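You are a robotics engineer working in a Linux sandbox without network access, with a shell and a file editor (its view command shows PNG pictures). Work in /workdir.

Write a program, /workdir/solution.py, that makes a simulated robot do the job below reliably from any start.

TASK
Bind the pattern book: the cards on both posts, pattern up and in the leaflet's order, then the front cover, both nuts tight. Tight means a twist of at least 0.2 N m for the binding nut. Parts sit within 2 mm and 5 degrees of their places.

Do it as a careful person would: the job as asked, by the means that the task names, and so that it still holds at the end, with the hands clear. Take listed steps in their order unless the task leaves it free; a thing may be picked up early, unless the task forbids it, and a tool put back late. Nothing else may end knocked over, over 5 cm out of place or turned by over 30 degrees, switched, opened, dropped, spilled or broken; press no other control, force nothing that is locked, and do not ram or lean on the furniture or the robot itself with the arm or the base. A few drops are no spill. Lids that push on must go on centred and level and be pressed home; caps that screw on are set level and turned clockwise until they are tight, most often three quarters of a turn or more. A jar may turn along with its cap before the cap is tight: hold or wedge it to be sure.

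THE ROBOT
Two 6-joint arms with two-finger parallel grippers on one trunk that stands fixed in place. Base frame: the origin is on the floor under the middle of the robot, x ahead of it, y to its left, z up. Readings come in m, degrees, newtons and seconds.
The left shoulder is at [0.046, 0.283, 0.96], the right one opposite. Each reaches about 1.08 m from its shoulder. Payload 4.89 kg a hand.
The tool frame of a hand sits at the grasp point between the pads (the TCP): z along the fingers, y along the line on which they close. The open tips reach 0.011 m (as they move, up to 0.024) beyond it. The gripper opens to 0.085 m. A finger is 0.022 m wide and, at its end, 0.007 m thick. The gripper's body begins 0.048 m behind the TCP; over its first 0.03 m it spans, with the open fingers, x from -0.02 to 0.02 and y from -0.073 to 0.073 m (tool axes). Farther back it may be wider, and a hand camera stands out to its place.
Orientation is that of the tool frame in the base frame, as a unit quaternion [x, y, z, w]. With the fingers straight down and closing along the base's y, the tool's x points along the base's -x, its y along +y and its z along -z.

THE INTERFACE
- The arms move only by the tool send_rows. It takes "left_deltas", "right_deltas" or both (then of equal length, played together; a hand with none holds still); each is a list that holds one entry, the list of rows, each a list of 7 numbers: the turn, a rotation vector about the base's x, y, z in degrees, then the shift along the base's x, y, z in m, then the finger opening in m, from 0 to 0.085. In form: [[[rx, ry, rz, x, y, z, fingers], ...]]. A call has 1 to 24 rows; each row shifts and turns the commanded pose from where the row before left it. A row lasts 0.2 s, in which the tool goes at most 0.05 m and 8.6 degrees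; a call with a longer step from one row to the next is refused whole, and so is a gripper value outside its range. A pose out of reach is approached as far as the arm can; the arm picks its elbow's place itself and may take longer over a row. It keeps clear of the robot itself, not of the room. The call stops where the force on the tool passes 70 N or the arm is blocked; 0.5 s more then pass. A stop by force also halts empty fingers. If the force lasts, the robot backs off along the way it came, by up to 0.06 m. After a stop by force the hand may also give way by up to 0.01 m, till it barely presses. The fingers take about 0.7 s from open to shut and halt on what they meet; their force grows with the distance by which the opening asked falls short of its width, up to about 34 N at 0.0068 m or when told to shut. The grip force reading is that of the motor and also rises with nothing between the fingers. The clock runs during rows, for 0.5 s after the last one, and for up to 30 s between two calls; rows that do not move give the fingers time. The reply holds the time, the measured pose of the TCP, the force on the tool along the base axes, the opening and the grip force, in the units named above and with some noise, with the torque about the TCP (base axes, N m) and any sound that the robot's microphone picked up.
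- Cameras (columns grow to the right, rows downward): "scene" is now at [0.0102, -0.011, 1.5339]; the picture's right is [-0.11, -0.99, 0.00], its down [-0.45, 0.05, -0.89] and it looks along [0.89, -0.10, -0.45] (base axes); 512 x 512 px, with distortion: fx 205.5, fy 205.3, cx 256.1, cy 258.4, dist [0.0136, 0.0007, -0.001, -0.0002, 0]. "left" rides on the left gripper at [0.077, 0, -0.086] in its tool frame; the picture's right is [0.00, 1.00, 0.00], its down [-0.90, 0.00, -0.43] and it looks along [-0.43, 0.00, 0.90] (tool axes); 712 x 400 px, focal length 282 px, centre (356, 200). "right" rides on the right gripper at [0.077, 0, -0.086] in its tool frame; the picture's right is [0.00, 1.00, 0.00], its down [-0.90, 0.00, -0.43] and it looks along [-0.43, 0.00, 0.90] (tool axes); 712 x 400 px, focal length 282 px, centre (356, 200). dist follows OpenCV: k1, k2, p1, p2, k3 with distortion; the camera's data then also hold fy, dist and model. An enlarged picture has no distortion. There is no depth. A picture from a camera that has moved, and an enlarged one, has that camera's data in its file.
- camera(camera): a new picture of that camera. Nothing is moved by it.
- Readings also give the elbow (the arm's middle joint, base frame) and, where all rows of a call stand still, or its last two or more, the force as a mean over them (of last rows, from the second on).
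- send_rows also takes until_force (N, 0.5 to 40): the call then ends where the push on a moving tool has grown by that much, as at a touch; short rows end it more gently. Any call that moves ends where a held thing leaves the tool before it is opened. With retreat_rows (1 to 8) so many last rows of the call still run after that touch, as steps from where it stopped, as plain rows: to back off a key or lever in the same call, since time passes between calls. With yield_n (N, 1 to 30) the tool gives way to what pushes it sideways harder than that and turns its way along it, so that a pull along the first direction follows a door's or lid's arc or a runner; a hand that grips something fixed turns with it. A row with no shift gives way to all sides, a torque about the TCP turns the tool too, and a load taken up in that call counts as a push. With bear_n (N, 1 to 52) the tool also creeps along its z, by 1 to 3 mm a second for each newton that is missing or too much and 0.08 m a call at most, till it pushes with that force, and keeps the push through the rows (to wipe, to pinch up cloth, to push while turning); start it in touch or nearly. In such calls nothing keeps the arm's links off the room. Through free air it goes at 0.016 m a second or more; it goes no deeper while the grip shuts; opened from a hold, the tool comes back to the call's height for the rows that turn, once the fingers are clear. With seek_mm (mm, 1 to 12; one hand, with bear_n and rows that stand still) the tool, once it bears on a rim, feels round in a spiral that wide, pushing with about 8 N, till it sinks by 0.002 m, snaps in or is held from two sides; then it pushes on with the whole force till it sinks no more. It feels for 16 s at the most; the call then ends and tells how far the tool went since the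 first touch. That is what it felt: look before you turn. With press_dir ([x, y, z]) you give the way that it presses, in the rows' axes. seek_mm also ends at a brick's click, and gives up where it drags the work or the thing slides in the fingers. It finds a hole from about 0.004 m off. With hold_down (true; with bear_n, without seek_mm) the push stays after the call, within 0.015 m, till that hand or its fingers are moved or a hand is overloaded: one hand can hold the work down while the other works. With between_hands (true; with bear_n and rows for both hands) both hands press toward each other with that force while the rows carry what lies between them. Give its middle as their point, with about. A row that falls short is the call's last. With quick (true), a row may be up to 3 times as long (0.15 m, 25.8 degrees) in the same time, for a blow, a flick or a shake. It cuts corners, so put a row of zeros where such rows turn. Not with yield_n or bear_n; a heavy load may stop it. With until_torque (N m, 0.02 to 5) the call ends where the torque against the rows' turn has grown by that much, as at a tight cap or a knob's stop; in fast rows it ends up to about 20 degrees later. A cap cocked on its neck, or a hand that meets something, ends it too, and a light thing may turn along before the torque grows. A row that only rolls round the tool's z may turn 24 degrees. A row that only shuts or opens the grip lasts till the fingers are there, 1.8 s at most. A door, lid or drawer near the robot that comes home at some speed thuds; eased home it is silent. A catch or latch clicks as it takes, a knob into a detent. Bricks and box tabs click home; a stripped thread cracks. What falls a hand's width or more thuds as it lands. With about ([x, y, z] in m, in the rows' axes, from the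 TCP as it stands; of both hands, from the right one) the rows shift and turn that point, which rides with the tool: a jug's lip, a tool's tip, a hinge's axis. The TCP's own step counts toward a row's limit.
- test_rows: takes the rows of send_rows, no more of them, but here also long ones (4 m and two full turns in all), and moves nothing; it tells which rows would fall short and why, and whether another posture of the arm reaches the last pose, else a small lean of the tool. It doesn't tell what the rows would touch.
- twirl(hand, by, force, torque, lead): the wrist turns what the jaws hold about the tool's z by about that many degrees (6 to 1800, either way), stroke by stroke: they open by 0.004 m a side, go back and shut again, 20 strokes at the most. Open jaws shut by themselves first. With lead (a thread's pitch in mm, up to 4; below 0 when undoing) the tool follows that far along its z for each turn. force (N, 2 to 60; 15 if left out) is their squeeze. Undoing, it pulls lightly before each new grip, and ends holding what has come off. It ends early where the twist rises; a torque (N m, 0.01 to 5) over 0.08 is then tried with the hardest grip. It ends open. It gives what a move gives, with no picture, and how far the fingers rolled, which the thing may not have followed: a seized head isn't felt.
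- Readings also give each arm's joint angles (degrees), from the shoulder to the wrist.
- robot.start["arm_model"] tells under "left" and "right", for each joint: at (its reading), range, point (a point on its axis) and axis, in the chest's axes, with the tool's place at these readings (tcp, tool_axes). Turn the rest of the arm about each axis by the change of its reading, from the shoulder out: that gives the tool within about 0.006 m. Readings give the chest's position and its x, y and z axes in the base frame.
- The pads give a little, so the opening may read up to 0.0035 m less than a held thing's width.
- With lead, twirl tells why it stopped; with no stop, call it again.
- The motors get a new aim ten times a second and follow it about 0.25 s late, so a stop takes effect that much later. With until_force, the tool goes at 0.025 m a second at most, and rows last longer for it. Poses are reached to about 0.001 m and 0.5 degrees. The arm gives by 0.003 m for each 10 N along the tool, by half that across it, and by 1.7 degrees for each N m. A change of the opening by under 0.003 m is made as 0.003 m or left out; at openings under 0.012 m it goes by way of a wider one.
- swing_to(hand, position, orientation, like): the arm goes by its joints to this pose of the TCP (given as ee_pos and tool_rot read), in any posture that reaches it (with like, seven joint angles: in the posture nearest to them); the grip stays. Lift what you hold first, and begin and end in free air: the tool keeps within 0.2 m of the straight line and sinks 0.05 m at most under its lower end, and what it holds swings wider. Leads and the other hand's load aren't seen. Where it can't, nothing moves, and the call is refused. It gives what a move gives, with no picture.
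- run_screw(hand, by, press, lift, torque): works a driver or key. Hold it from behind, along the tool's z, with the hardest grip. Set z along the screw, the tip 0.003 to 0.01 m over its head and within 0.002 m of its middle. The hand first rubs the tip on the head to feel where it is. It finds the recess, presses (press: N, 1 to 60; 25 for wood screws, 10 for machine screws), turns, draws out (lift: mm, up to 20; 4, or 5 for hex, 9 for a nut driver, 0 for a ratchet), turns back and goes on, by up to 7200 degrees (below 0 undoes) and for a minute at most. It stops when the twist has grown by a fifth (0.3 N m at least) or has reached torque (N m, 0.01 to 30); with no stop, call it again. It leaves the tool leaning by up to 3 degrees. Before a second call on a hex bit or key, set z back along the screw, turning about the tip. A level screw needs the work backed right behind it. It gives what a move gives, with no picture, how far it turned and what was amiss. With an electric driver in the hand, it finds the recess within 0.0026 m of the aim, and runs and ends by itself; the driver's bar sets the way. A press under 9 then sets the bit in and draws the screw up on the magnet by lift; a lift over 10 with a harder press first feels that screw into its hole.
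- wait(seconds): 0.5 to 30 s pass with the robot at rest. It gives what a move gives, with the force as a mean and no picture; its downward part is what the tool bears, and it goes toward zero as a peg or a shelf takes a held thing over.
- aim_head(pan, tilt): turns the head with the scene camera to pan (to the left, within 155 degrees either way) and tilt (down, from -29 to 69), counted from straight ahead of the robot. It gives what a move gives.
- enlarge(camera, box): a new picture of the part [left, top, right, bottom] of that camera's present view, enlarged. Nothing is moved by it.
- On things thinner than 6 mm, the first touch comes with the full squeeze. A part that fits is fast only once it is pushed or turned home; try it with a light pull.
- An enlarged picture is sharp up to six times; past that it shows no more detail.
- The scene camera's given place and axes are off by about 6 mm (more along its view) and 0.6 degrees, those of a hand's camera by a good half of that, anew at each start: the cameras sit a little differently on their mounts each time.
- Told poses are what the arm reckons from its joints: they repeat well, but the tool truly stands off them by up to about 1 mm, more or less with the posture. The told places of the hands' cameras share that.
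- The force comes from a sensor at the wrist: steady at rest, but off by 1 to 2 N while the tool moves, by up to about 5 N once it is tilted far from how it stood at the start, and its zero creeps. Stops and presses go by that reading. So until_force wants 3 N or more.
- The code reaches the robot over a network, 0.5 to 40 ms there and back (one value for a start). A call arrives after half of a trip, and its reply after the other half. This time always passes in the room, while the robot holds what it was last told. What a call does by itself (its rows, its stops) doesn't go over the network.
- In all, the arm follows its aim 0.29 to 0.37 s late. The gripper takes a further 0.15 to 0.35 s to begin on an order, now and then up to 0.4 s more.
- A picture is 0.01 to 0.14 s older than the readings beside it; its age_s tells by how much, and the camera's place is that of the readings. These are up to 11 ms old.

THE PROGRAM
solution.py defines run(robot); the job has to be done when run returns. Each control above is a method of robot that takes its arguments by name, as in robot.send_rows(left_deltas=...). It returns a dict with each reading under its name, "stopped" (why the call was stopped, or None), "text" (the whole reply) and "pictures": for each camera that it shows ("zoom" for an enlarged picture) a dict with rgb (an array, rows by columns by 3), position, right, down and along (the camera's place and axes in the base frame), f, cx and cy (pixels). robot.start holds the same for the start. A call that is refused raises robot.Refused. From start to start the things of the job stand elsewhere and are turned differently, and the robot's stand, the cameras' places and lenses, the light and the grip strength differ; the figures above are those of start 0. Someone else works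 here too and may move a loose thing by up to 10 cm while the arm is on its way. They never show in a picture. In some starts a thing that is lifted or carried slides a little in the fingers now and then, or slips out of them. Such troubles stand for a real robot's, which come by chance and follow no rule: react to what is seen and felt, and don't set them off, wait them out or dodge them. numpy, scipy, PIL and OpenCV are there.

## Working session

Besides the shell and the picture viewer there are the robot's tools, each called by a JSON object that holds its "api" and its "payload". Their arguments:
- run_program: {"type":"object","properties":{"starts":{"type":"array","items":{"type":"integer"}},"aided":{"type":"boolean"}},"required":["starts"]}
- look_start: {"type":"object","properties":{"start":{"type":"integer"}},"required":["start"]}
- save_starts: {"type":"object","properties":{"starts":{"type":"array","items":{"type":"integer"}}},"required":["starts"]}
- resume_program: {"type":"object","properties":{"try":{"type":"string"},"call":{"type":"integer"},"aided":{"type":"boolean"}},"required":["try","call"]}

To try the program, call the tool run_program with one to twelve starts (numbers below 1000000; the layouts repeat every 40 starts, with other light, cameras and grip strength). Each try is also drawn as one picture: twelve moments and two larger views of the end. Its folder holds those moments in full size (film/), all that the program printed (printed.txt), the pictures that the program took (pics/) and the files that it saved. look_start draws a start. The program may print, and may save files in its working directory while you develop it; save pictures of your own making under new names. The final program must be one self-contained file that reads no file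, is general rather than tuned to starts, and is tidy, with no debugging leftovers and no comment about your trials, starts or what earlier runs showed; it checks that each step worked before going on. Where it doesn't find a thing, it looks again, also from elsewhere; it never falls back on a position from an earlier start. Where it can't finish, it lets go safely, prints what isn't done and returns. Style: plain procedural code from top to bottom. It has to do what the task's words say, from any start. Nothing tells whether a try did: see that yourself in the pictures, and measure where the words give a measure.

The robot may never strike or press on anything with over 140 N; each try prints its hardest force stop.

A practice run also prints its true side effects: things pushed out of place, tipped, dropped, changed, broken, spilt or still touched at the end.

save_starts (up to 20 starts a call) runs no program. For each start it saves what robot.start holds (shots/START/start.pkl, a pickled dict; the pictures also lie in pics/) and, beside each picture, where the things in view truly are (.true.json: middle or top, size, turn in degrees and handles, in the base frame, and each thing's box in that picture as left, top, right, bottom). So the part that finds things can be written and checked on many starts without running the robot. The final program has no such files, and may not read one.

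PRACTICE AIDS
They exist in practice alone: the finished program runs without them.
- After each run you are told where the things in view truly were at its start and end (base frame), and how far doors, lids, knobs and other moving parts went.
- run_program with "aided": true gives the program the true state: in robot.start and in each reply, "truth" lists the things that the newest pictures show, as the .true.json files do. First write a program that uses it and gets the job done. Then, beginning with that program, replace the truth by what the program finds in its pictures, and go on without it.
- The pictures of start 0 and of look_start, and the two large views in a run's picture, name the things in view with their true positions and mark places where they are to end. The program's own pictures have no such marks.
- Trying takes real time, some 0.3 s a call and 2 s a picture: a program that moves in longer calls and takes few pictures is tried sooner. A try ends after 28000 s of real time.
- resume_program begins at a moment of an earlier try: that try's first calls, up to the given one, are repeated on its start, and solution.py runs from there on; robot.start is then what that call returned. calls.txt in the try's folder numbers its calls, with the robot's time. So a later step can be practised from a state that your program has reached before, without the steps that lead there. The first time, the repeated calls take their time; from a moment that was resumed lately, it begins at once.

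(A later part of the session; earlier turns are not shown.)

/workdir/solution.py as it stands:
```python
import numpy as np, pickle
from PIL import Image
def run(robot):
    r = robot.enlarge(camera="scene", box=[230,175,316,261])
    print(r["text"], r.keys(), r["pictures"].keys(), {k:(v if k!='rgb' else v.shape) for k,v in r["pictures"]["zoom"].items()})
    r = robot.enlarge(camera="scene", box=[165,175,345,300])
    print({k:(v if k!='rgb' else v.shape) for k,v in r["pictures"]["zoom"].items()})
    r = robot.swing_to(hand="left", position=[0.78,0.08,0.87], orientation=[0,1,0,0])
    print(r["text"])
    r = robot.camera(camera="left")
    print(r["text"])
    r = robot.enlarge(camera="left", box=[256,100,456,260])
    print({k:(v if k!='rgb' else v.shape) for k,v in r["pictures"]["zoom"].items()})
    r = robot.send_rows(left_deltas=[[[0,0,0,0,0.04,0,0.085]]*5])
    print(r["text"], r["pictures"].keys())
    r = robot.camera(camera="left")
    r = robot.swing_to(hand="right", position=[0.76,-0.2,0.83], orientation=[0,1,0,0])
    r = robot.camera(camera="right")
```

{"api": "run_program", "payload": {"starts": [1], "aided": true}}

```text
start 1: the program ran to its end; ended at 6 s after 9 calls; force stops 0; side effects: none; picture: runs/004_start1/film.png
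truly, at the start (base frame, m): black pattern card middle [0.731, -0.085, 0.762], turned -90.0 degrees; purple pattern card middle [0.831, 0.405, 0.762], turned -90.0 degrees; blue pattern card middle [0.831, -0.245, 0.762], turned -90.0 degrees; green pattern card middle [0.731, 0.245, 0.762], turned -90.0 degrees; yellow pattern card middle [0.831, -0.085, 0.762], turned -90.0 degrees; orange pattern card middle [0.731, 0.405, 0.762], turned -90.0 degrees; red pattern card middle [0.831, 0.245, 0.762], turned -90.0 degrees; front cover middle [0.731, -0.245, 0.763], turned -90.0 degrees; binding nut middle [0.706, 0.12, 0.76], turned -90.0 degrees; binding nut middle [0.706, 0.04, 0.76], turned -90.0 degrees; kit board middle [0.781, 0.08, 0.752], turned -90.0 degrees; back cover middle [0.801, 0.08, 0.783], turned -90.0 degrees
truly, at the end (base frame, m): black pattern card middle [0.731, -0.085, 0.762], turned -90.0 degrees; purple pattern card middle [0.831, 0.405, 0.762], turned -90.0 degrees; blue pattern card middle [0.831, -0.245, 0.762], turned -90.0 degrees; green pattern card middle [0.731, 0.245, 0.762], turned -90.0 degrees; yellow pattern card middle [0.831, -0.085, 0.762], turned -90.0 degrees; orange pattern card middle [0.731, 0.405, 0.762], turned -90.0 degrees; red pattern card middle [0.831, 0.245, 0.762], turned -90.0 degrees; front cover middle [0.731, -0.245, 0.763], turned -90.0 degrees; binding nut middle [0.706, 0.12, 0.76], turned -90.0 degrees; binding nut middle [0.706, 0.04, 0.76], turned -90.0 degrees; back cover middle [0.801, 0.08, 0.783], turned -90.0 degrees; kit board middle [0.781, 0.08, 0.752], turned -90.0 degrees; leaflet middle [1.113, 0.005, 0.873], turned -101.0 degrees
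5.96 times; it has an f, cx and cy of its own dict_keys(['stopped', 'text', '5.96 times; it has an f, cx and cy of its own', 'truth', 'pictures']) dict_keys(['zoom']) {'position': array([0.    , 0.0063, 1.5063]), 'right': array([ 0.0726, -0.9974,  0.    ]), 'down': array([-0.6936, -0.0505, -0.7186]), 'along': array([ 0.7167,  0.0522, -0.6954]), 'f': 1131.4, 'cx': 155.3, 'cy': 495.7, 'age_s': 0.038, 'rgb': (512, 512, 3)}
{'position': array([0.    , 0.0063, 1.5063]), 'right': array([ 0.0726, -0.9974,  0.    ]), 'down': array([-0.6935, -0.0505, -0.7186]), 'along': array([ 0.7167,  0.0522, -0.6954]), 'f': 541.7, 'cx': 258.9, 'cy': 315.0, 'age_s': 0.022, 'rgb': (512, 512, 3)}
time: 1.9
left_ee_pos: [0.7802, 0.0796, 0.87]
left_tool_rot: [0.0, 1.0, 0.001, -0.002]
left_wrist_force: [0.2, 0.2, -0.1]
left_moment: [-0.04, 0.04, 0.0]
left_finger_gap: 0.085
left_grip_force: 0.2
left_joint angles: [15.6, 48.1, 0.0, 61.4, 109.3, 90.0, 15.6]
left_elbow: [0.3627, 0.3281, 1.244]
right_ee_pos: [0.5702, -0.2794, 1.0383]
right_tool_rot: [0.0, 1.0, 0.0, 0.0]
right_wrist_force: [0.3, 0.2, -0.7]
right_moment: [-0.03, 0.06, 0.01]
right_finger_gap: 0.085
right_grip_force: 0.1
right_joint angles: [0.8, 4.6, 0.0, 100.7, 105.3, 90.0, 0.8]
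right_elbow: [0.0941, -0.4128, 1.3839]
chest position: [0.0001, 0.0001, 0.96]
chest axes: [[1.0, -0.0003, 0.0], [0.0003, 1.0, 0.0001], [0.0, -0.0001, 1.0]]
head pan, tilt: [4.2, 44.1]
taken
{'position': array([0.7031, 0.0801, 0.9555]), 'right': array([-0.001,  1.   ,  0.   ]), 'down': array([9.047e-01, 9.000e-04, 4.261e-01]), 'along': array([ 4.261e-01,  5.000e-04, -9.047e-01]), 'f': 705.7, 'cx': 356.0, 'cy': 250.0, 'age_s': 0.02, 'rgb': (400, 712, 3)}
time: 4.4
left_ee_pos: [0.7799, 0.2788, 0.8702]
left_tool_rot: [-0.001, 1.0, -0.001, -0.001]
left_wrist_force: [0.0, 0.1, -0.3]
left_moment: [0.0, -0.02, -0.01]
left_finger_gap: 0.085
left_grip_force: 0.0
left_joint angles: [0.6, 39.6, 0.0, 76.9, 116.4, 89.9, 0.6]
left_elbow: [0.3312, 0.4099, 1.2871]
right_ee_pos: [0.5703, -0.279, 1.0382]
right_tool_rot: [0.0, 1.0, 0.0, 0.0]
right_wrist_force: [0.8, 0.1, -0.7]
right_moment: [-0.03, 0.1, -0.01]
right_finger_gap: 0.085
right_grip_force: 0.1
right_joint angles: [0.8, 4.6, 0.0, 100.7, 105.3, 90.0, 0.8]
right_elbow: [0.0941, -0.4128, 1.3839]
left joints allow a turn about the tool's z of: [170.0, -170.0]
chest position: [0.0001, 0.0002, 0.96]
chest axes: [[1.0, 0.0, 0.0], [0.0, 1.0, 0.0001], [0.0, -0.0001, 1.0]]
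head pan, tilt: [4.2, 44.1] dict_keys([])
```

```bash
cd /workdir; ls -R runs/004_start1; cat runs/004_start1/calls.txt | cut -c1-200
```

```text
runs/004_start1:
calls.txt
film
film.png
pics
printed.txt
solution.py

runs/004_start1/film:
00_0s.png
01_0s.png
02_0s.png
03_6s.png
04_6s.png
05_6s.png
06_6s.png
07_6s.png
08_6s.png
09_6s.png
10_6s.png
11_6s.png

runs/004_start1/pics:
000_left.json
000_left.png
000_right.json
000_right.png
000_scene.json
000_scene.png
001_zoom.json
001_zoom.png
002_zoom.json
002_zoom.png
004_left.json
004_left.png
005_zoom.json
005_zoom.png
007_left.json
007_left.png
010_right.json
010_right.png
1 0.1 s enlarge
2 0.1 s enlarge
3 1.9 s swing_to
4 1.9 s camera
5 1.9 s enlarge
6 4.4 s send_rows
7 4.4 s camera
8 6.1 s swing_to
9 6.2 s camera
```

View /workdir/runs/004_start1/pics/001_zoom.png

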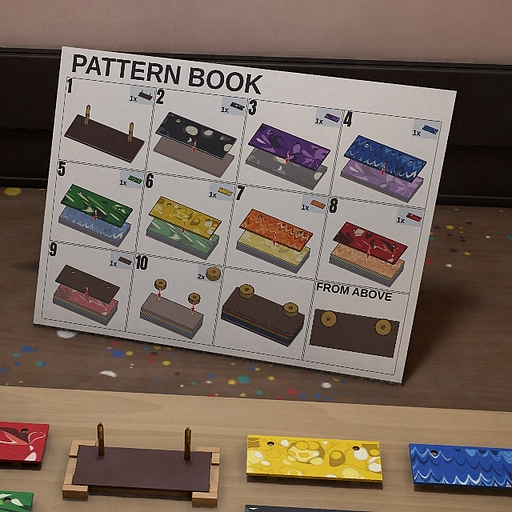

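View /workdir/runs/004_start1/pics/002_zoom.png

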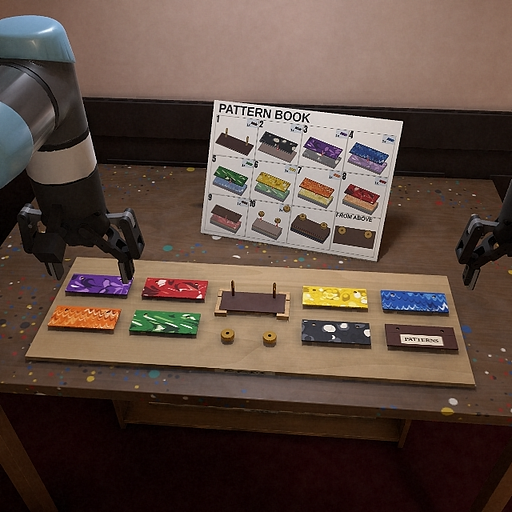

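View /workdir/runs/004_start1/pics/004_left.png

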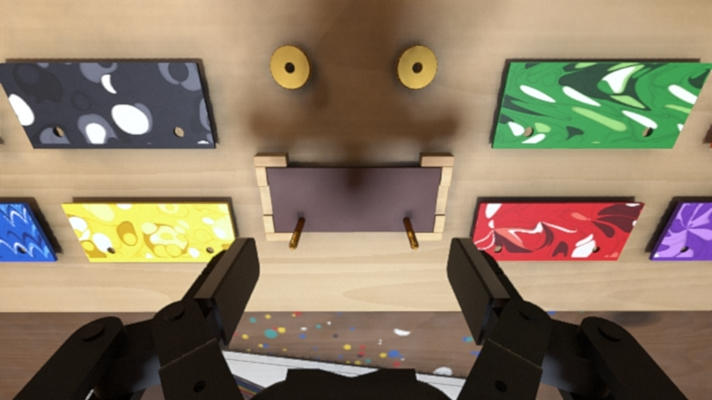

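View /workdir/runs/004_start1/pics/005_zoom.png

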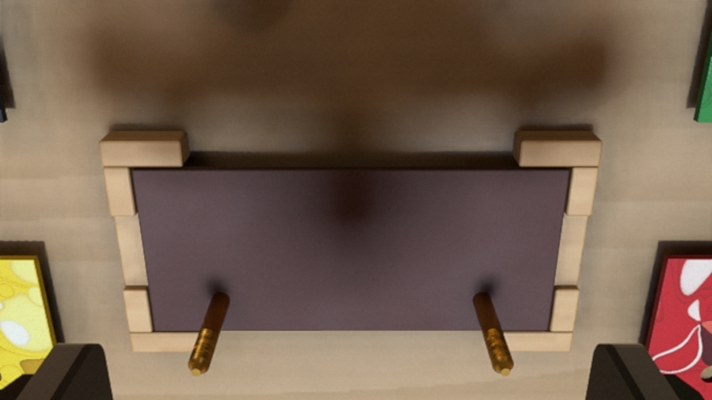

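View /workdir/runs/004_start1/pics/007_left.png

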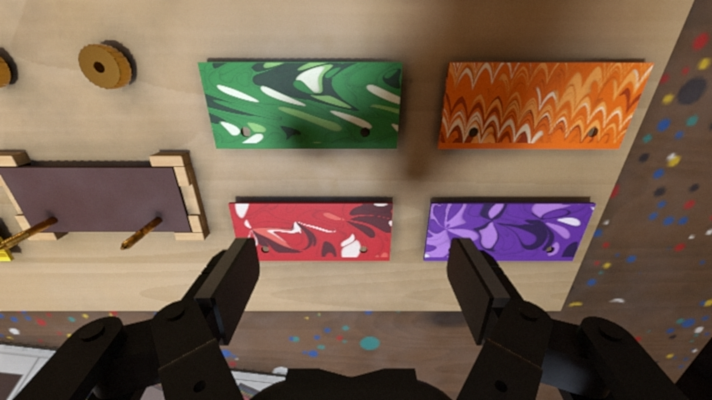

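View /workdir/runs/004_start1/pics/010_right.png

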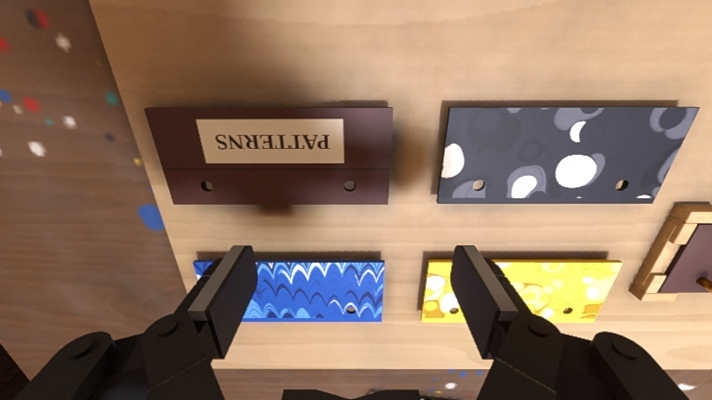

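View /workdir/runs/004_start1/film.png

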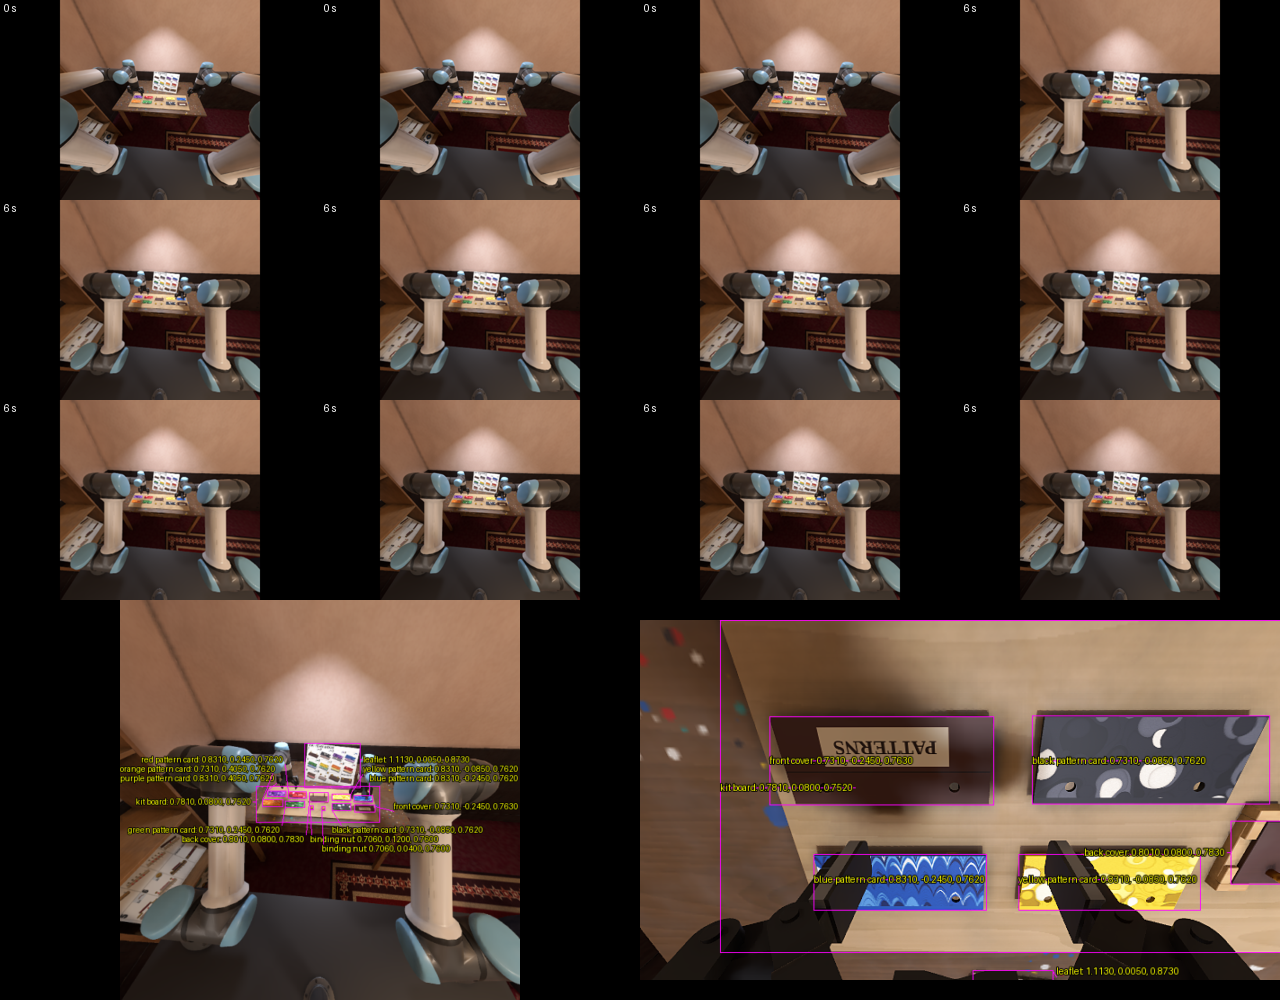

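```bash
cd /workdir; python3 -c "
import json,pickle,numpy as np,cv2
from PIL import Image
tiles=[]
for s in range(40):
    st=pickle.load(open(f'shots/{s}/start.pkl','rb'))
    p=st['pictures']['scene']
    T=json.load(open(f'shots/{s}/pics/000_scene.true.json'))['things']
    print(s,[t['name'][:3] for t in T], [t for t in T if t['name']=='leaflet'], st['head pan, tilt'])
    c=np.array([t['centre'] for t in T if 'card' in t['name']]).mean(0)+[0.15,0,0.05]
    d=c-p['position']; u=p['cx']+p['f']*d@p['right']/(d@p['along']); v=p['cy']+p['f']*d@p['down']/(d@p['along'])
    im=cv2.getRectSubPix(p['rgb'],(200,130),(float(u),float(v)))
    im=cv2.resize(im,None,fx=1.5,fy=1.5,interpolation=cv2.INTER_CUBIC)
    cv2.putText(im,str(s),(2,15),0,0.6,(255,255,0),2)
    tiles.append(im)
Image.fromarray(np.vstack([np.hstack(tiles[i:i+5]) for i in range(0,40,5)])).save('pics/all.png')
" | cut -c1-330
```

```text
0 ['bla', 'pur', 'blu', 'gre', 'yel', 'ora', 'red', 'fro', 'bin', 'bin'] [] [-6.6, 26.9]
1 ['bla', 'pur', 'blu', 'gre', 'yel', 'ora', 'red', 'fro', 'bin', 'bin', 'kit', 'bac'] [] [4.2, 44.1]
2 ['bla', 'pur', 'blu', 'gre', 'yel', 'ora', 'red', 'fro', 'bin', 'bin', 'kit', 'bac'] [] [3.3, 35.7]
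3 ['bla', 'pur', 'blu', 'gre', 'yel', 'ora', 'red', 'fro', 'bin', 'bin', 'kit'] [] [9.3, 35.3]
4 ['bla', 'pur', 'blu', 'gre', 'yel', 'ora', 'red', 'fro', 'bin', 'bin', 'kit', 'bac'] [] [8.7, 52.5]
5 ['bla', 'pur', 'blu', 'gre', 'yel', 'ora', 'red', 'fro', 'bin', 'bin', 'kit', 'bac'] [] [11.4, 35.6]
6 ['bla', 'pur', 'blu', 'gre', 'yel', 'ora', 'red', 'fro', 'bin', 'bin'] [] [-3.3, 36.9]
7 ['bla', 'pur', 'blu', 'gre', 'yel', 'ora', 'red', 'fro', 'bin', 'bin'] [] [5.7, 33.3]
8 ['bla', 'pur', 'blu', 'gre', 'yel', 'ora', 'red', 'fro', 'bin', 'bin', 'lea'] [{'name': 'leaflet', 'centre': [0.36, 0.949, 1.373], 'size': [0.42, 0.193, 0.265], 'yaw': 0.0, 'tilt': 0, 'foot_top_z': [1.24, 1.505], 'box': [-3, 176, 46, 234]}] [6.4, 36.0]
9 ['bla', 'pur', 'blu', 'gre', 'yel', 'ora', 'red', 'fro', 'bin', 'bin', 'kit', 'bac'] [] [10.9, 41.3]
10 ['bla', 'pur', 'blu', 'gre', 'yel', 'ora', 'red', 'fro', 'bin', 'bin', 'bac', 'kit'] [] [17.5, 45.6]
11 ['bla', 'pur', 'blu', 'gre', 'yel', 'ora', 'red', 'fro', 'bin', 'bin', 'kit', 'bac'] [] [4.3, 43.2]
12 ['bla', 'pur', 'blu', 'gre', 'yel', 'ora', 'red', 'fro', 'bin', 'bin', 'bac', 'kit'] [] [10.2, 45.9]
13 ['bla', 'pur', 'blu', 'gre', 'yel', 'ora', 'red', 'fro', 'bin', 'bin', 'kit', 'bac'] [] [-2.7, 38.6]
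14 ['bla', 'pur', 'blu', 'gre', 'yel', 'ora', 'red', 'fro', 'bin', 'bin'] [] [-2.2, 34.1]
15 ['bla', 'pur', 'blu', 'gre', 'yel', 'ora', 'red', 'fro', 'bin', 'bin', 'bac', 'kit'] [] [6.4, 31.2]
16 ['bla', 'pur', 'blu', 'gre', 'yel', 'ora', 'red', 'fro', 'bin', 'bin', 'bac', 'kit'] [] [11.1, 47.2]
17 ['bla', 'pur', 'blu', 'gre', 'yel', 'ora', 'red', 'fro', 'bin', 'bin', 'bac', 'kit'] [] [6.8, 47.0]
18 ['bla', 'pur', 'blu', 'gre', 'yel', 'ora', 'red', 'fro', 'bin', 'bin'] [] [3.2, 40.3]
19 ['bla', 'pur', 'blu', 'gre', 'yel', 'ora', 'red', 'fro', 'bin', 'bin'] [] [11.4, 27.5]
20 ['bla', 'pur', 'blu', 'gre', 'yel', 'ora', 'red', 'fro', 'bin', 'bin', 'kit', 'bac'] [] [8.9, 54.4]
21 ['bla', 'pur', 'blu', 'gre', 'yel', 'ora', 'red', 'fro', 'bin', 'bin', 'bac', 'kit'] [] [-1.1, 39.9]
22 ['bla', 'pur', 'blu', 'gre', 'yel', 'ora', 'red', 'fro', 'bin', 'bin', 'bac', 'kit'] [] [4.8, 43.7]
23 ['bla', 'pur', 'blu', 'gre', 'yel', 'ora', 'red', 'fro', 'bin', 'bin'] [] [14.6, 44.1]
24 ['bla', 'pur', 'blu', 'gre', 'yel', 'ora', 'red', 'fro', 'bin', 'bin', 'bac', 'kit'] [] [10.6, 37.0]
25 ['bla', 'pur', 'blu', 'gre', 'yel', 'ora', 'red', 'fro', 'bin', 'bin', 'bac', 'kit'] [] [0.5, 43.3]
26 ['bla', 'pur', 'blu', 'gre', 'yel', 'ora', 'red', 'fro', 'bin'] [] [-2.5, 29.6]
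27 ['bla', 'pur', 'blu', 'gre', 'yel', 'ora', 'red', 'fro', 'bin', 'bin', 'bac', 'kit'] [] [4.5, 36.6]
28 ['bla', 'pur', 'blu', 'gre', 'yel', 'ora', 'red', 'fro', 'bin', 'bin', 'kit', 'bac'] [] [-0.8, 44.8]
29 ['bla', 'pur', 'blu', 'gre', 'yel', 'ora', 'red', 'fro', 'bin', 'bin'] [] [5.0, 38.6]
30 ['bla', 'pur', 'blu', 'gre', 'yel', 'ora', 'red', 'fro', 'bin', 'bin', 'kit', 'bac'] [] [10.4, 48.0]
31 ['bla', 'pur', 'blu', 'gre', 'yel', 'ora', 'red', 'fro', 'bin', 'bin'] [] [0.4, 26.8]
32 ['bla', 'pur', 'blu', 'gre', 'yel', 'ora', 'red', 'fro', 'bin', 'bin'] [] [7.0, 40.5]
33 ['bla', 'pur', 'blu', 'gre', 'yel', 'ora', 'red', 'fro', 'bin', 'bin', 'bac', 'kit'] [] [-3.2, 42.1]
34 ['bla', 'pur', 'blu', 'gre', 'yel', 'ora', 'red', 'fro', 'bin', 'bin', 'bac', 'kit'] [] [9.9, 49.1]
35 ['bla', 'pur', 'blu', 'gre', 'yel', 'ora', 'red', 'fro', 'bin', 'bin', 'bac', 'kit'] [] [11.8, 30.7]
36 ['bla', 'pur', 'blu', 'gre', 'yel', 'ora', 'red', 'fro', 'bin', 'bin', 'bac', 'kit'] [] [1.3, 35.4]
37 ['bla', 'pur', 'blu', 'gre', 'yel', 'ora', 'red', 'fro', 'bin', 'bin', 'kit', 'bac'] [] [3.5, 42.3]
38 ['bla', 'pur', 'blu', 'gre', 'yel', 'ora', 'red', 'fro', 'bin', 'bin', 'kit', 'bac'] [] [2.9, 42.4]
39 ['bla', 'pur', 'blu', 'gre', 'yel', 'ora', 'red', 'fro', 'bin', 'bin'] [] [0.6, 37.4]
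```

View /workdir/pics/all.png

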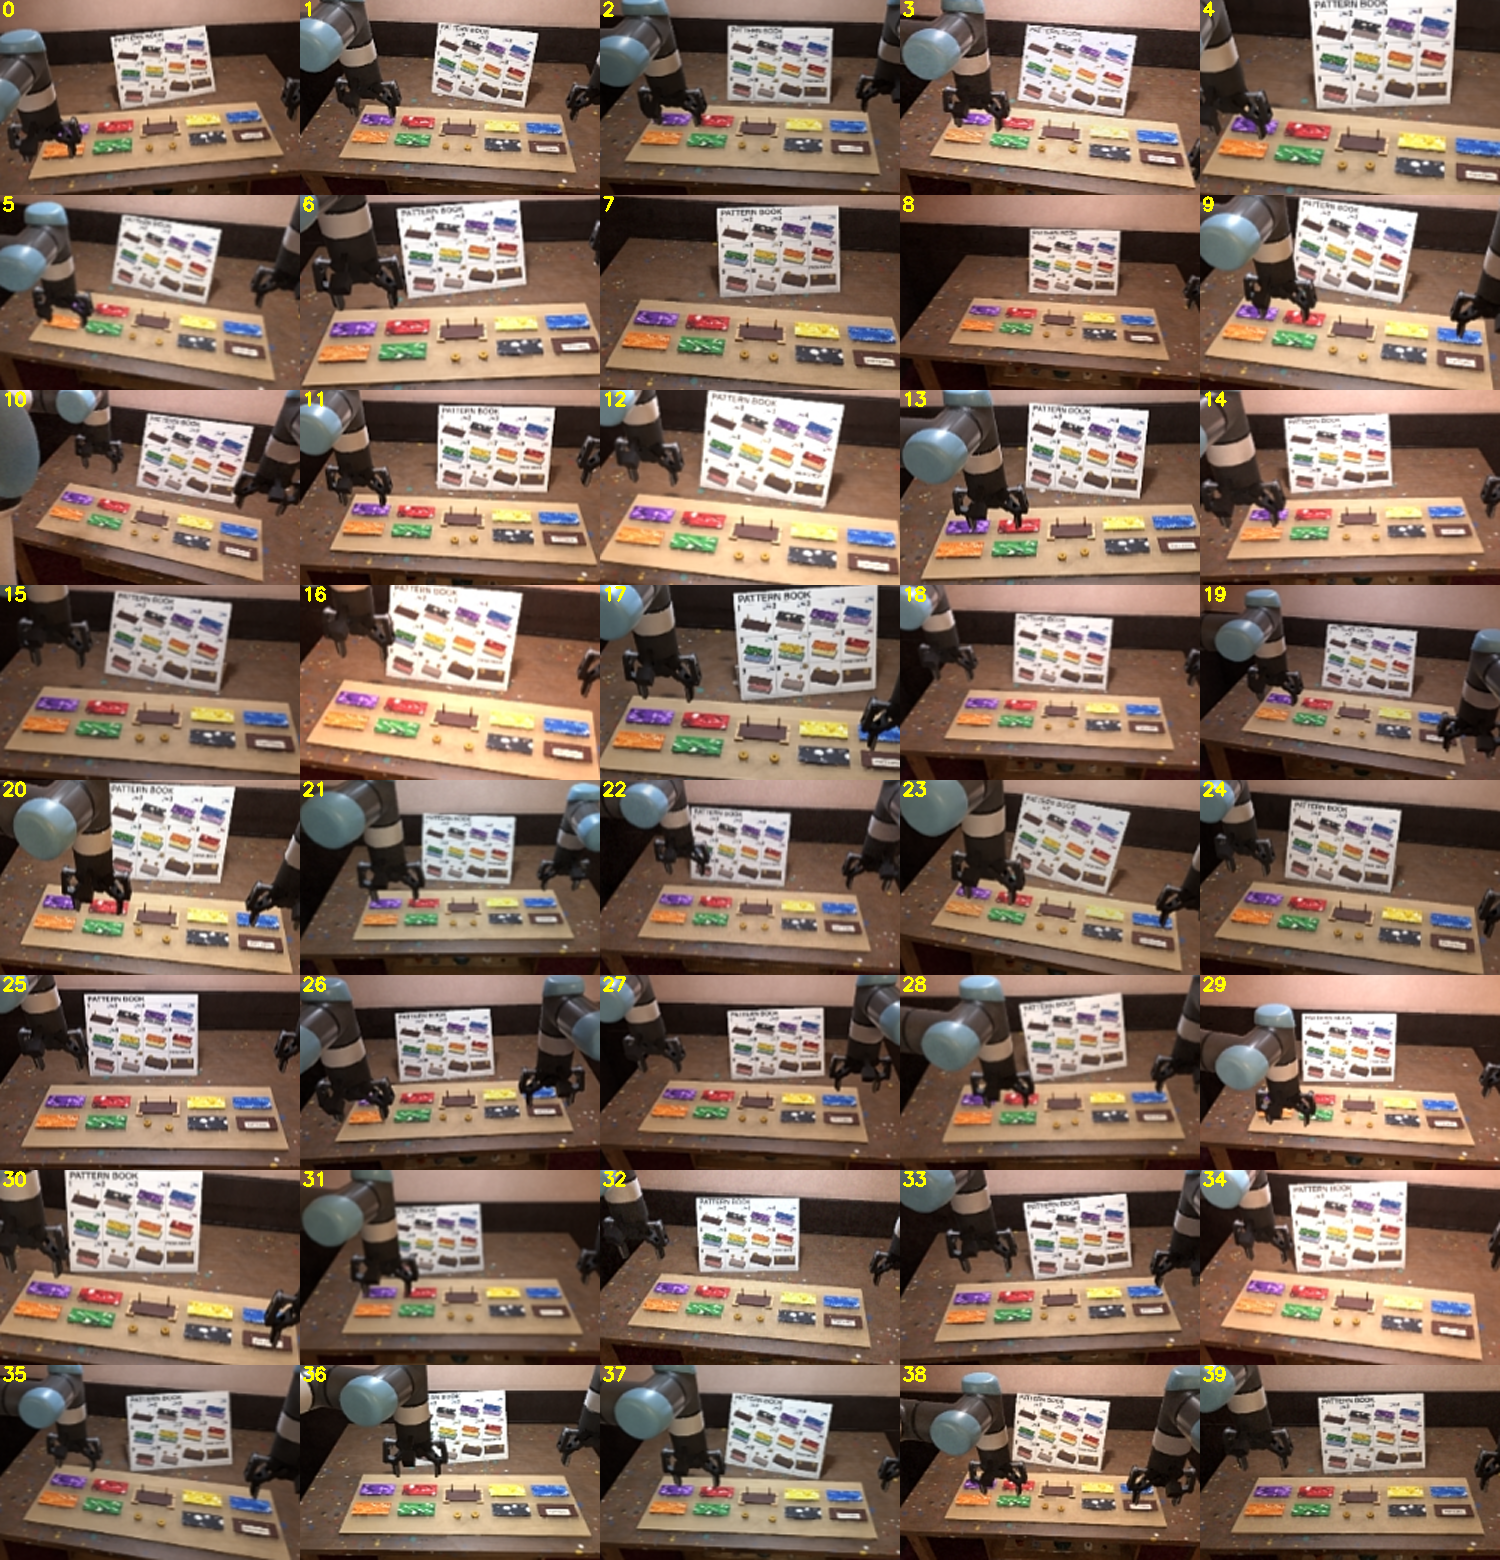

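```bash
cd /workdir; cat > kin.py <<'EOF'
import numpy as np, pickle
from scipy.spatial.transform import Rotation as Ro
def elbow(hand,p,R):
    s=1 if hand=='left' else -1
    W=np.array(p)-0.242*R[:,2]-np.array([0.06,0.42*s,0.96])
    r=np.hypot(W[0],W[1]); a=np.arctan2(W[1],W[0])+s*np.arcsin(0.134/r)
    f=np.array([np.cos(a),np.sin(a),0]); n=np.array([-f[1],f[0],0])
    ax=np.cross(R[:,2],n); ax/=np.linalg.norm(ax)
    if ax@f<0: ax=-ax
    J=W-0.1*ax
    d=np.hypot(J@f,J[2])
    return 0.817-d
def tool(yaw,lean=0,out=0):
    R0=np.diag([-1.,1,-1])
    return Ro.from_euler('z',yaw,degrees=True).as_matrix()@R0@Ro.from_euler('yx',[lean,out],degrees=True).as_matrix()
if __name__=='__main__':
    print(elbow('left',[0.7802,0.0796,0.87],tool(0)), 0.817-np.sqrt(.425**2+.392**2+2*.425*.392*np.cos(np.radians(61.4))))
    for bx in (.781,.831,.881):
        for by in (-.02,.03,.08,.13,.18):
            out=[]
            for nm,d,z in [('book',(.02,0),.82),('yel',(.05,-.165),.78),('blu',(.05,-.325),.78),('red',(.05,.165),.78),('blk',(-.05,-.165),.78),('cov',(-.05,-.325),.78),('grn',(-.05,.165),.78),('pL',(.036,.04),.83),('pR',(.036,-.04),.83)]:
                out.append(nm+' %4.0f/%4.0f'%tuple(1000*elbow(h,[bx+d[0],by+d[1],z],tool(0)) for h in ('left','right')))
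            print(bx,'%5.2f'%by,' '.join(out))
EOF
python3 kin.py
```

```text
0.11510264162302197 0.11429869285320782
0.781 -0.02 book   59/  79 yel  -56/ 119 blu -163/ 151 red  107/ -32 blk   21/ 216 cov  -94/ 252 grn  201/  48 pL   63/  44 pR   23/  81
0.781  0.03 book   83/  54 yel  -26/ 103 blu -128/ 145 red  122/ -62 blk   54/ 197 cov  -57/ 244 grn  219/  14 pL   85/  17 pR   49/  58
0.781  0.08 book  105/  27 yel    3/  84 blu  -94/ 135 red  135/ -94 blk   85/ 176 cov  -20/ 233 grn  233/ -20 pL  105/ -11 pR   72/  33
0.781  0.13 book  125/  -2 yel   29/  63 blu  -62/ 122 red  145/-128 blk  115/ 152 cov   14/ 219 grn  244/ -57 pL  122/ -41 pR   93/   6
0.781  0.18 book  142/ -33 yel   54/  39 blu  -32/ 107 red  151/-163 blk  142/ 126 cov   48/ 201 grn  252/ -94 pL  136/ -72 pR  112/ -23
0.831 -0.02 book   15/  34 yel  -96/  71 blu -199/ 101 red   59/ -73 blk  -17/ 168 cov -128/ 201 grn  154/   8 pL   18/  -0 pR  -20/  35
0.831  0.03 book   39/  10 yel  -67/  56 blu -165/  95 red   74/-102 blk   15/ 150 cov  -92/ 195 grn  171/ -23 pL   40/ -25 pR    5/  14
0.831  0.08 book   60/ -15 yel  -40/  38 blu -133/  86 red   86/-133 blk   45/ 131 cov  -57/ 184 grn  184/ -57 pL   58/ -52 pR   27/ -10
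0.831  0.13 book   78/ -43 yel  -14/  18 blu -102/  74 red   95/-165 blk   72/ 108 cov  -23/ 171 grn  195/ -92 pL   74/ -81 pR   47/ -36
0.831  0.18 book   94/ -73 yel    9/  -5 blu  -73/  59 red  101/-199 blk   98/  83 cov    8/ 154 grn  201/-128 pL   88/-111 pR   65/ -63
0.881 -0.02 book  -29/ -11 yel -137/  22 blu -236/  51 red   11/-115 blk  -56/ 119 cov -163/ 151 grn  107/ -32 pL  -27/ -44 pR  -63/ -10
0.881  0.03 book   -7/ -34 yel -109/   8 blu -204/  45 red   25/-143 blk  -26/ 103 cov -128/ 145 grn  122/ -62 pL   -7/ -68 pR  -40/ -31
0.881  0.08 book   13/ -58 yel  -83/  -9 blu -173/  36 red   36/-173 blk    3/  84 cov  -94/ 135 grn  135/ -94 pL   11/ -94 pR  -18/ -54
0.881  0.13 book   31/ -85 yel  -59/ -28 blu -143/  25 red   45/-204 blk   29/  63 cov  -62/ 122 grn  145/-128 pL   26/-121 pR    1/ -78
0.881  0.18 book   46/-113 yel  -36/ -50 blu -115/  11 red   51/-236 blk   54/  39 cov  -32/ 107 grn  151/-163 pL   39/-151 pR   18/-105
```

```bash
cd /workdir; cat > lib0.py <<'EOF'
import numpy as np, pickle, cv2
from scipy.spatial.transform import Rotation as Ro
np.set_printoptions(precision=4,suppress=True,linewidth=160)
S={}
def tool(yaw,lean=0,out=0):
    R0=np.diag([-1.,1,-1])
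    return Ro.from_euler('z',yaw,degrees=True).as_matrix()@R0@Ro.from_euler('yx',[lean,out],degrees=True).as_matrix()
def call(name,**k):
    r=getattr(S['robot'],name)(**k)
    if 'left_ee_pos' in r: S['r']=r
    if r.get('stopped'): print('   stopped:',r['stopped'])
    return r
def pose(h):
    return np.array(S['r'][h+'_ee_pos']),Ro.from_quat(S['r'][h+'_tool_rot']).as_matrix()
def show(h,tag=''):
    p,R=pose(h); r=S['r']
    print(tag,'t',r['time'],p,'rv',Ro.from_matrix(R@np.diag([-1.,1,-1])).as_rotvec(degrees=True).round(2),'F',r[h+'_wrist_force'],'M',r[h+'_moment'],'gap',r[h+'_finger_gap'],r[h+'_grip_force'],'el',r[h+'_joint angles'][3])
def rows(h,rr,**k):
    return call('send_rows',**{h+'_deltas':[[list(map(float,x)) for x in rr]]},**k)
def move(h,p=None,R=None,g=None,step=0.03,still=0,**k):
    p0,R0=pose(h)
    if g is not None: S[h]=g
    d=np.zeros(3) if p is None else np.array(p)-p0
    w=np.zeros(3) if R is None else Ro.from_matrix(R@R0.T).as_rotvec(degrees=True)
    n=int(max(1,np.ceil(np.linalg.norm(d)/step),np.ceil(np.linalg.norm(w)/7)))
    rr=[[*(w/n),*(d/n),S[h]]]*n+[[0]*6+[S[h]]]*still
    for i in range(0,len(rr),24): r=rows(h,rr[i:i+24],**k)
    return r
def shift(h,d,n=1,g=None,still=0,**k):
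    if g is not None: S[h]=g
    return rows(h,[[0,0,0,*(np.array(d)/n),S[h]]]*n+[[0]*6+[S[h]]]*still,**k)
def grip(h,g): return shift(h,[0,0,0],g=g)
def zoom(h,box): return call('enlarge',camera=h,box=box)['pictures']['zoom']
def truth(name):
    return [t for t in S['truth'] if t['name'].startswith(name)]
def init(robot):
    S['robot']=robot; S['r']=robot.start; S['left']=S['right']=0.085
    S['truth']=robot.start.get('truth')
EOF
cat > exp.py <<'EOF'
def run(robot):
    init(robot)
    h='right'
    R=tool(90)
    c=np.array([0.731,-0.085,0.764])
    move(h,c+[0,0,0.1],R,g=0.07); show(h,'above')
    move(h,c+[0,0,0.1],R); show(h,'again')
    call('camera',camera=h)
    # touch the card top with shut fingers, then the board with 66 mm open
    grip(h,0.0); show(h,'shut')
    move(h,c+[0,0,0.035],R); show(h,'low')
    shift(h,[0,0,-0.02],n=20,until_force=4); show(h,'touch card')
    shift(h,[0,0,0.03],n=2); show(h,'up')
    grip(h,0.066); show(h,'66')
    move(h,c+[0,0,0.02],R); show(h,'low')
    shift(h,[0,0,-0.02],n=20,until_force=4); show(h,'touch board')
    shift(h,[0,0,0.004],n=1); show(h,'up')
    zoom(h,[156,100,556,400])
    grip(h,0.053); show(h,'grip')
    grip(h,0.053); show(h,'grip')
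    zoom(h,[156,100,556,400])
    shift(h,[0,0,0.06],n=4); show(h,'lift')
    r=call('camera',camera=h); print(r['truth'])
    zoom(h,[296,90,416,157])
    b=np.array([0.801,0.08,0.84])
    move(h,b,R); show(h,'over')
    move(h,b,R); show(h,'over')
    r=call('camera',camera=h); print([t for t in r['truth'] if 'black' in t['name']])
    r=call('enlarge',camera='scene',box=[225,215,311,301])
    shift(h,[0,0,-0.05],n=24,until_force=5); show(h,'down')
    r=call('camera',camera=h); print([t for t in r['truth'] if 'black' in t['name']])
    grip(h,0.066); show(h,'open')
    shift(h,[0,0,0.06],n=4); show(h,'lift')
    r=call('camera',camera=h); print([t for t in r['truth'] if 'black' in t['name']])
EOF
cat lib0.py exp.py > solution.py
```

```text
(no output)
```

{"api": "run_program", "payload": {"starts": [1], "aided": true}}

```text
start 1: the program ran to its end; ended at 34 s after 27 calls; force stops 0; side effects: none; picture: runs/005_start1/film.png
truly, at the start (base frame, m): black pattern card middle [0.731, -0.085, 0.762], turned -90.0 degrees; purple pattern card middle [0.831, 0.405, 0.762], turned -90.0 degrees; blue pattern card middle [0.831, -0.245, 0.762], turned -90.0 degrees; green pattern card middle [0.731, 0.245, 0.762], turned -90.0 degrees; yellow pattern card middle [0.831, -0.085, 0.762], turned -90.0 degrees; orange pattern card middle [0.731, 0.405, 0.762], turned -90.0 degrees; red pattern card middle [0.831, 0.245, 0.762], turned -90.0 degrees; front cover middle [0.731, -0.245, 0.763], turned -90.0 degrees; binding nut middle [0.706, 0.12, 0.76], turned -90.0 degrees; binding nut middle [0.706, 0.04, 0.76], turned -90.0 degrees; kit board middle [0.781, 0.08, 0.752], turned -90.0 degrees; back cover middle [0.801, 0.08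, 0.783], turned -90.0 degrees
truly, at the end (base frame, m): black pattern card middle [0.802, 0.079, 0.766], turned -90.0 degrees; purple pattern card middle [0.831, 0.405, 0.762], turned -90.0 degrees; blue pattern card middle [0.831, -0.245, 0.762], turned -90.0 degrees; green pattern card middle [0.731, 0.245, 0.762], turned -90.0 degrees; yellow pattern card middle [0.831, -0.085, 0.762], turned -90.0 degrees; orange pattern card middle [0.731, 0.405, 0.762], turned -90.0 degrees; red pattern card middle [0.831, 0.245, 0.762], turned -90.0 degrees; front cover middle [0.731, -0.245, 0.763], turned -90.0 degrees; binding nut middle [0.706, 0.12, 0.76], turned -90.0 degrees; binding nut middle [0.706, 0.04, 0.76], turned -90.0 degrees; back cover middle [0.801, 0.08, 0.783], turned -90.0 degrees; kit board middle [0.781, 0.08, 0.752], turned -90.0 degrees; leaflet middle [1.113, 0.005, 0.873], turned -101.0 degrees
 'green pattern card', 'centre': [0.731, 0.245, 0.762], 'size': [0.13, 0.056, 0.003], 'yaw': -90.0, 'tilt': 0, 'foot_top_z': [0.761, 0.764]}, {'name': 'yellow pattern card', 'centre': [0.831, -0.085, 0.762], 'size': [0.13, 0.056, 0.003], 'yaw': -90.0, 'tilt': 0, 'foot_top_z': [0.761, 0.764]}, {'name': 'orange pattern card', 'centre': [0.731, 0.405, 0.762], 'size': [0.13, 0.056, 0.003], 'yaw': -90.0, 'tilt': 0, 'foot_top_z': [0.761, 0.764]}, {'name': 'red pattern card', 'centre': [0.831, 0.245, 0.762], 'size': [0.13, 0.056, 0.003], 'yaw': -90.0, 'tilt': 0, 'foot_top_z': [0.761, 0.764]}, {'name': 'front cover', 'centre': [0.731, -0.245, 0.763], 'size': [0.13, 0.056, 0.004], 'yaw': -90.0, 'tilt': 0, 'foot_top_z': [0.761, 0.765]}, {'name': 'binding nut', 'centre': [0.706, 0.12, 0.76], 'size': [0.026, 0.026, 0.015], 'yaw': -90.0, 'tilt': 0, 'foot_top_z': [0.753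, 0.768]}, {'name': 'binding nut', 'centre': [0.706, 0.04, 0.76], 'size': [0.026, 0.026, 0.015], 'yaw': -90.0, 'tilt': 0, 'foot_top_z': [0.753, 0.768]}, {'name': 'back cover', 'centre': [0.801, 0.08, 0.783], 'size': [0.13, 0.056, 0.044], 'yaw': -90.0, 'tilt': 0, 'foot_top_z': [0.761, 0.805]}, {'name': 'kit board', 'centre': [0.781, 0.08, 0.752], 'size': [0.82, 0.3, 0.024], 'yaw': -90.0, 'tilt': 0, 'foot_top_z': [0.74, 0.764]}, {'name': 'leaflet', 'centre': [1.113, 0.005, 0.873], 'size': [0.42, 0.193, 0.265], 'yaw': -101.0, 'tilt': 0, 'foot_top_z': [0.74, 1.005]}]
over t 25.3 [0.8014 0.0804 0.8395] rv [ 0.13 -0.13 89.84] F [0.8, -0.8, -0.1] M [0.11, 0.1, -0.01] gap 0.0562 17.4 el 27.5
over t 26.1 [0.8016 0.0792 0.8396] rv [ 0.13 -0.13 89.84] F [0.1, -0.7, -0.6] M [0.1, 0.02, 0.0] gap 0.0562 16.9 el 28.0
[{'name': 'black pattern card', 'centre': [0.802, 0.079, 0.828], 'size': [0.13, 0.056, 0.003], 'yaw': -90.0, 'tilt': 0, 'foot_top_z': [0.826, 0.829]}]
down t 31.6 [0.8014 0.08   0.7898] rv [ 0.13 -0.13 89.84] F [0.7, -0.4, 0.2] M [0.06, 0.11, 0.02] gap 0.0562 17.4 el 31.3
[{'name': 'black pattern card', 'centre': [0.802, 0.079, 0.778], 'size': [0.13, 0.056, 0.003], 'yaw': -90.0, 'tilt': 0, 'foot_top_z': [0.776, 0.779]}]
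open t 32.8 [0.8014 0.08   0.7898] rv [ 0.13 -0.13 89.84] F [0.7, -0.5, 0.4] M [0.08, 0.11, 0.03] gap 0.0659 0.1 el 31.3
lift t 34.2 [0.8018 0.0796 0.8492] rv [ 0.13 -0.25 89.84] F [0.5, -0.6, -1.1] M [0.07, 0.1, -0.01] gap 0.0659 0.1 el 27.1
[{'name': 'black pattern card', 'centre': [0.802, 0.079, 0.766], 'size': [0.13, 0.056, 0.003], 'yaw': -90.0, 'tilt': 0, 'foot_top_z': [0.765, 0.768]}]
```

```bash
cd /workdir; cut -c1-200 runs/005_start1/printed.txt; ls runs/005_start1/pics | grep png | tr '\n' ' '; cat > mont.py <<'EOF'
import sys,cv2,numpy as np
cols=int(sys.argv[2]); ims=[cv2.imread(f) for f in sys.argv[3:]]
H=max(i.shape[0] for i in ims); W=max(i.shape[1] for i in ims)
T=[]
for f,i in zip(sys.argv[3:],ims):
    t=np.zeros((H,W,3),np.uint8); t[:i.shape[0],:i.shape[1]]=i
    cv2.putText(t,f.split('/')[-1][:-4],(3,14),0,0.5,(0,255,255),1); T.append(t)
while len(T)%cols: T.append(np.zeros_like(T[0]))
cv2.imwrite(sys.argv[1],np.vstack([np.hstack(T[i:i+cols]) for i in range(0,len(T),cols)]))
EOF
python3 mont.py pics/m.png 2 $(ls runs/005_start1/pics/*.png | tail -n +4 | head -8)
```

```text
above t 3.3 [ 0.7311 -0.0842  0.8639] rv [ 0.13 -0.13 90.16] F [0.7, -0.4, -0.7] M [0.06, 0.09, 0.02] gap 0.0706 0.1 el 73.6
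again t 4.1 [ 0.7315 -0.0858  0.864 ] rv [-0.38  0.13 90.  ] F [0.9, -0.3, -0.5] M [0.04, 0.12, 0.0] gap 0.0706 0.1 el 73.7
shut t 5.9 [ 0.7315 -0.0857  0.864 ] rv [-0.38  0.13 90.  ] F [0.7, -0.4, -0.4] M [0.05, 0.1, 0.01] gap 0.0 25.4 el 73.7
low t 7.1 [ 0.7299 -0.0856  0.7992] rv [ 0.13 -0.13 90.  ] F [0.7, -0.3, -1.1] M [0.04, 0.12, 0.0] gap 0.0 25.8 el 76.6
   stopped: stopped in row 14 (right hand): the force on the tool changed by as much as was asked; the commanded pose now lies on the row's line, as far along as the tool got
touch card t 10.5 [ 0.7305 -0.0857  0.7878] rv [ 0.13 -0.13 90.  ] F [0.3, -1.0, 0.1] M [0.13, 0.1, 0.01] gap 0.0 21.9 el 76.8
up t 11.5 [ 0.7308 -0.0857  0.8174] rv [ 0.13 -0.25 90.  ] F [0.3, -0.8, -0.6] M [0.14, 0.07, -0.02] gap 0.0 25.8 el 75.9
66 t 13.2 [ 0.7308 -0.0856  0.8175] rv [ 0.13 -0.25 90.  ] F [0.3, -0.8, -0.5] M [0.13, 0.06, -0.02] gap 0.0655 0.0 el 75.9
low t 14.2 [ 0.7303 -0.0843  0.7842] rv [ 0.13  0.   90.  ] F [0.2, -0.6, -0.6] M [0.1, 0.06, 0.01] gap 0.0655 0.1 el 76.6
   stopped: stopped in row 18 (right hand): the force on the tool changed by as much as was asked; the commanded pose now lies on the row's line, as far along as the tool got
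touch board t 18.3 [ 0.7306 -0.0848  0.7703] rv [ 0.13  0.   89.84] F [0.4, -0.2, 0.5] M [0.05, 0.07, -0.02] gap 0.0659 0.2 el 77.0
up t 19.1 [ 0.7306 -0.0846  0.7744] rv [ 0.13  0.   89.84] F [0.7, -0.3, -0.9] M [0.06, 0.11, -0.01] gap 0.0655 0.0 el 76.9
grip t 20.6 [ 0.7304 -0.0846  0.7744] rv [ 0.13  0.   89.84] F [0.6, -0.4, -1.0] M [0.07, 0.1, -0.01] gap 0.0562 17.7 el 76.9
grip t 21.4 [ 0.7304 -0.0846  0.7744] rv [ 0.13  0.   89.84] F [0.7, -0.4, -0.6] M [0.07, 0.1, -0.02] gap 0.0562 18.0 el 76.9
lift t 23.4 [ 0.7302 -0.0844  0.8343] rv [ 0.    0.51 89.84] F [0.3, -0.8, -0.9] M [0.15, 0.08, -0.04] gap 0.0562 17.2 el 74.6
[{'name': 'black pattern card', 'centre': [0.731, -0.085, 0.822], 'size': [0.13, 0.056, 0.003], 'yaw': -90.0, 'tilt': 1, 'foot_top_z': [0.82, 0.825]}, {'name': 'purple pattern card', 'centre': [0.831,
over t 25.3 [0.8014 0.0804 0.8395] rv [ 0.13 -0.13 89.84] F [0.8, -0.8, -0.1] M [0.11, 0.1, -0.01] gap 0.0562 17.4 el 27.5
over t 26.1 [0.8016 0.0792 0.8396] rv [ 0.13 -0.13 89.84] F [0.1, -0.7, -0.6] M [0.1, 0.02, 0.0] gap 0.0562 16.9 el 28.0
[{'name': 'black pattern card', 'centre': [0.802, 0.079, 0.828], 'size': [0.13, 0.056, 0.003], 'yaw': -90.0, 'tilt': 0, 'foot_top_z': [0.826, 0.829]}]
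down t 31.6 [0.8014 0.08   0.7898] rv [ 0.13 -0.13 89.84] F [0.7, -0.4, 0.2] M [0.06, 0.11, 0.02] gap 0.0562 17.4 el 31.3
[{'name': 'black pattern card', 'centre': [0.802, 0.079, 0.778], 'size': [0.13, 0.056, 0.003], 'yaw': -90.0, 'tilt': 0, 'foot_top_z': [0.776, 0.779]}]
open t 32.8 [0.8014 0.08   0.7898] rv [ 0.13 -0.13 89.84] F [0.7, -0.5, 0.4] M [0.08, 0.11, 0.03] gap 0.0659 0.1 el 31.3
lift t 34.2 [0.8018 0.0796 0.8492] rv [ 0.13 -0.25 89.84] F [0.5, -0.6, -1.1] M [0.07, 0.1, -0.01] gap 0.0659 0.1 el 27.1
[{'name': 'black pattern card', 'centre': [0.802, 0.079, 0.766], 'size': [0.13, 0.056, 0.003], 'yaw': -90.0, 'tilt': 0, 'foot_top_z': [0.765, 0.768]}]
000_left.png 000_right.png 000_scene.png 003_right.png 015_zoom.png 018_zoom.png 021_right.png 022_zoom.png 025_right.png 026_zoom.png 029_right.png 032_right.png 
```

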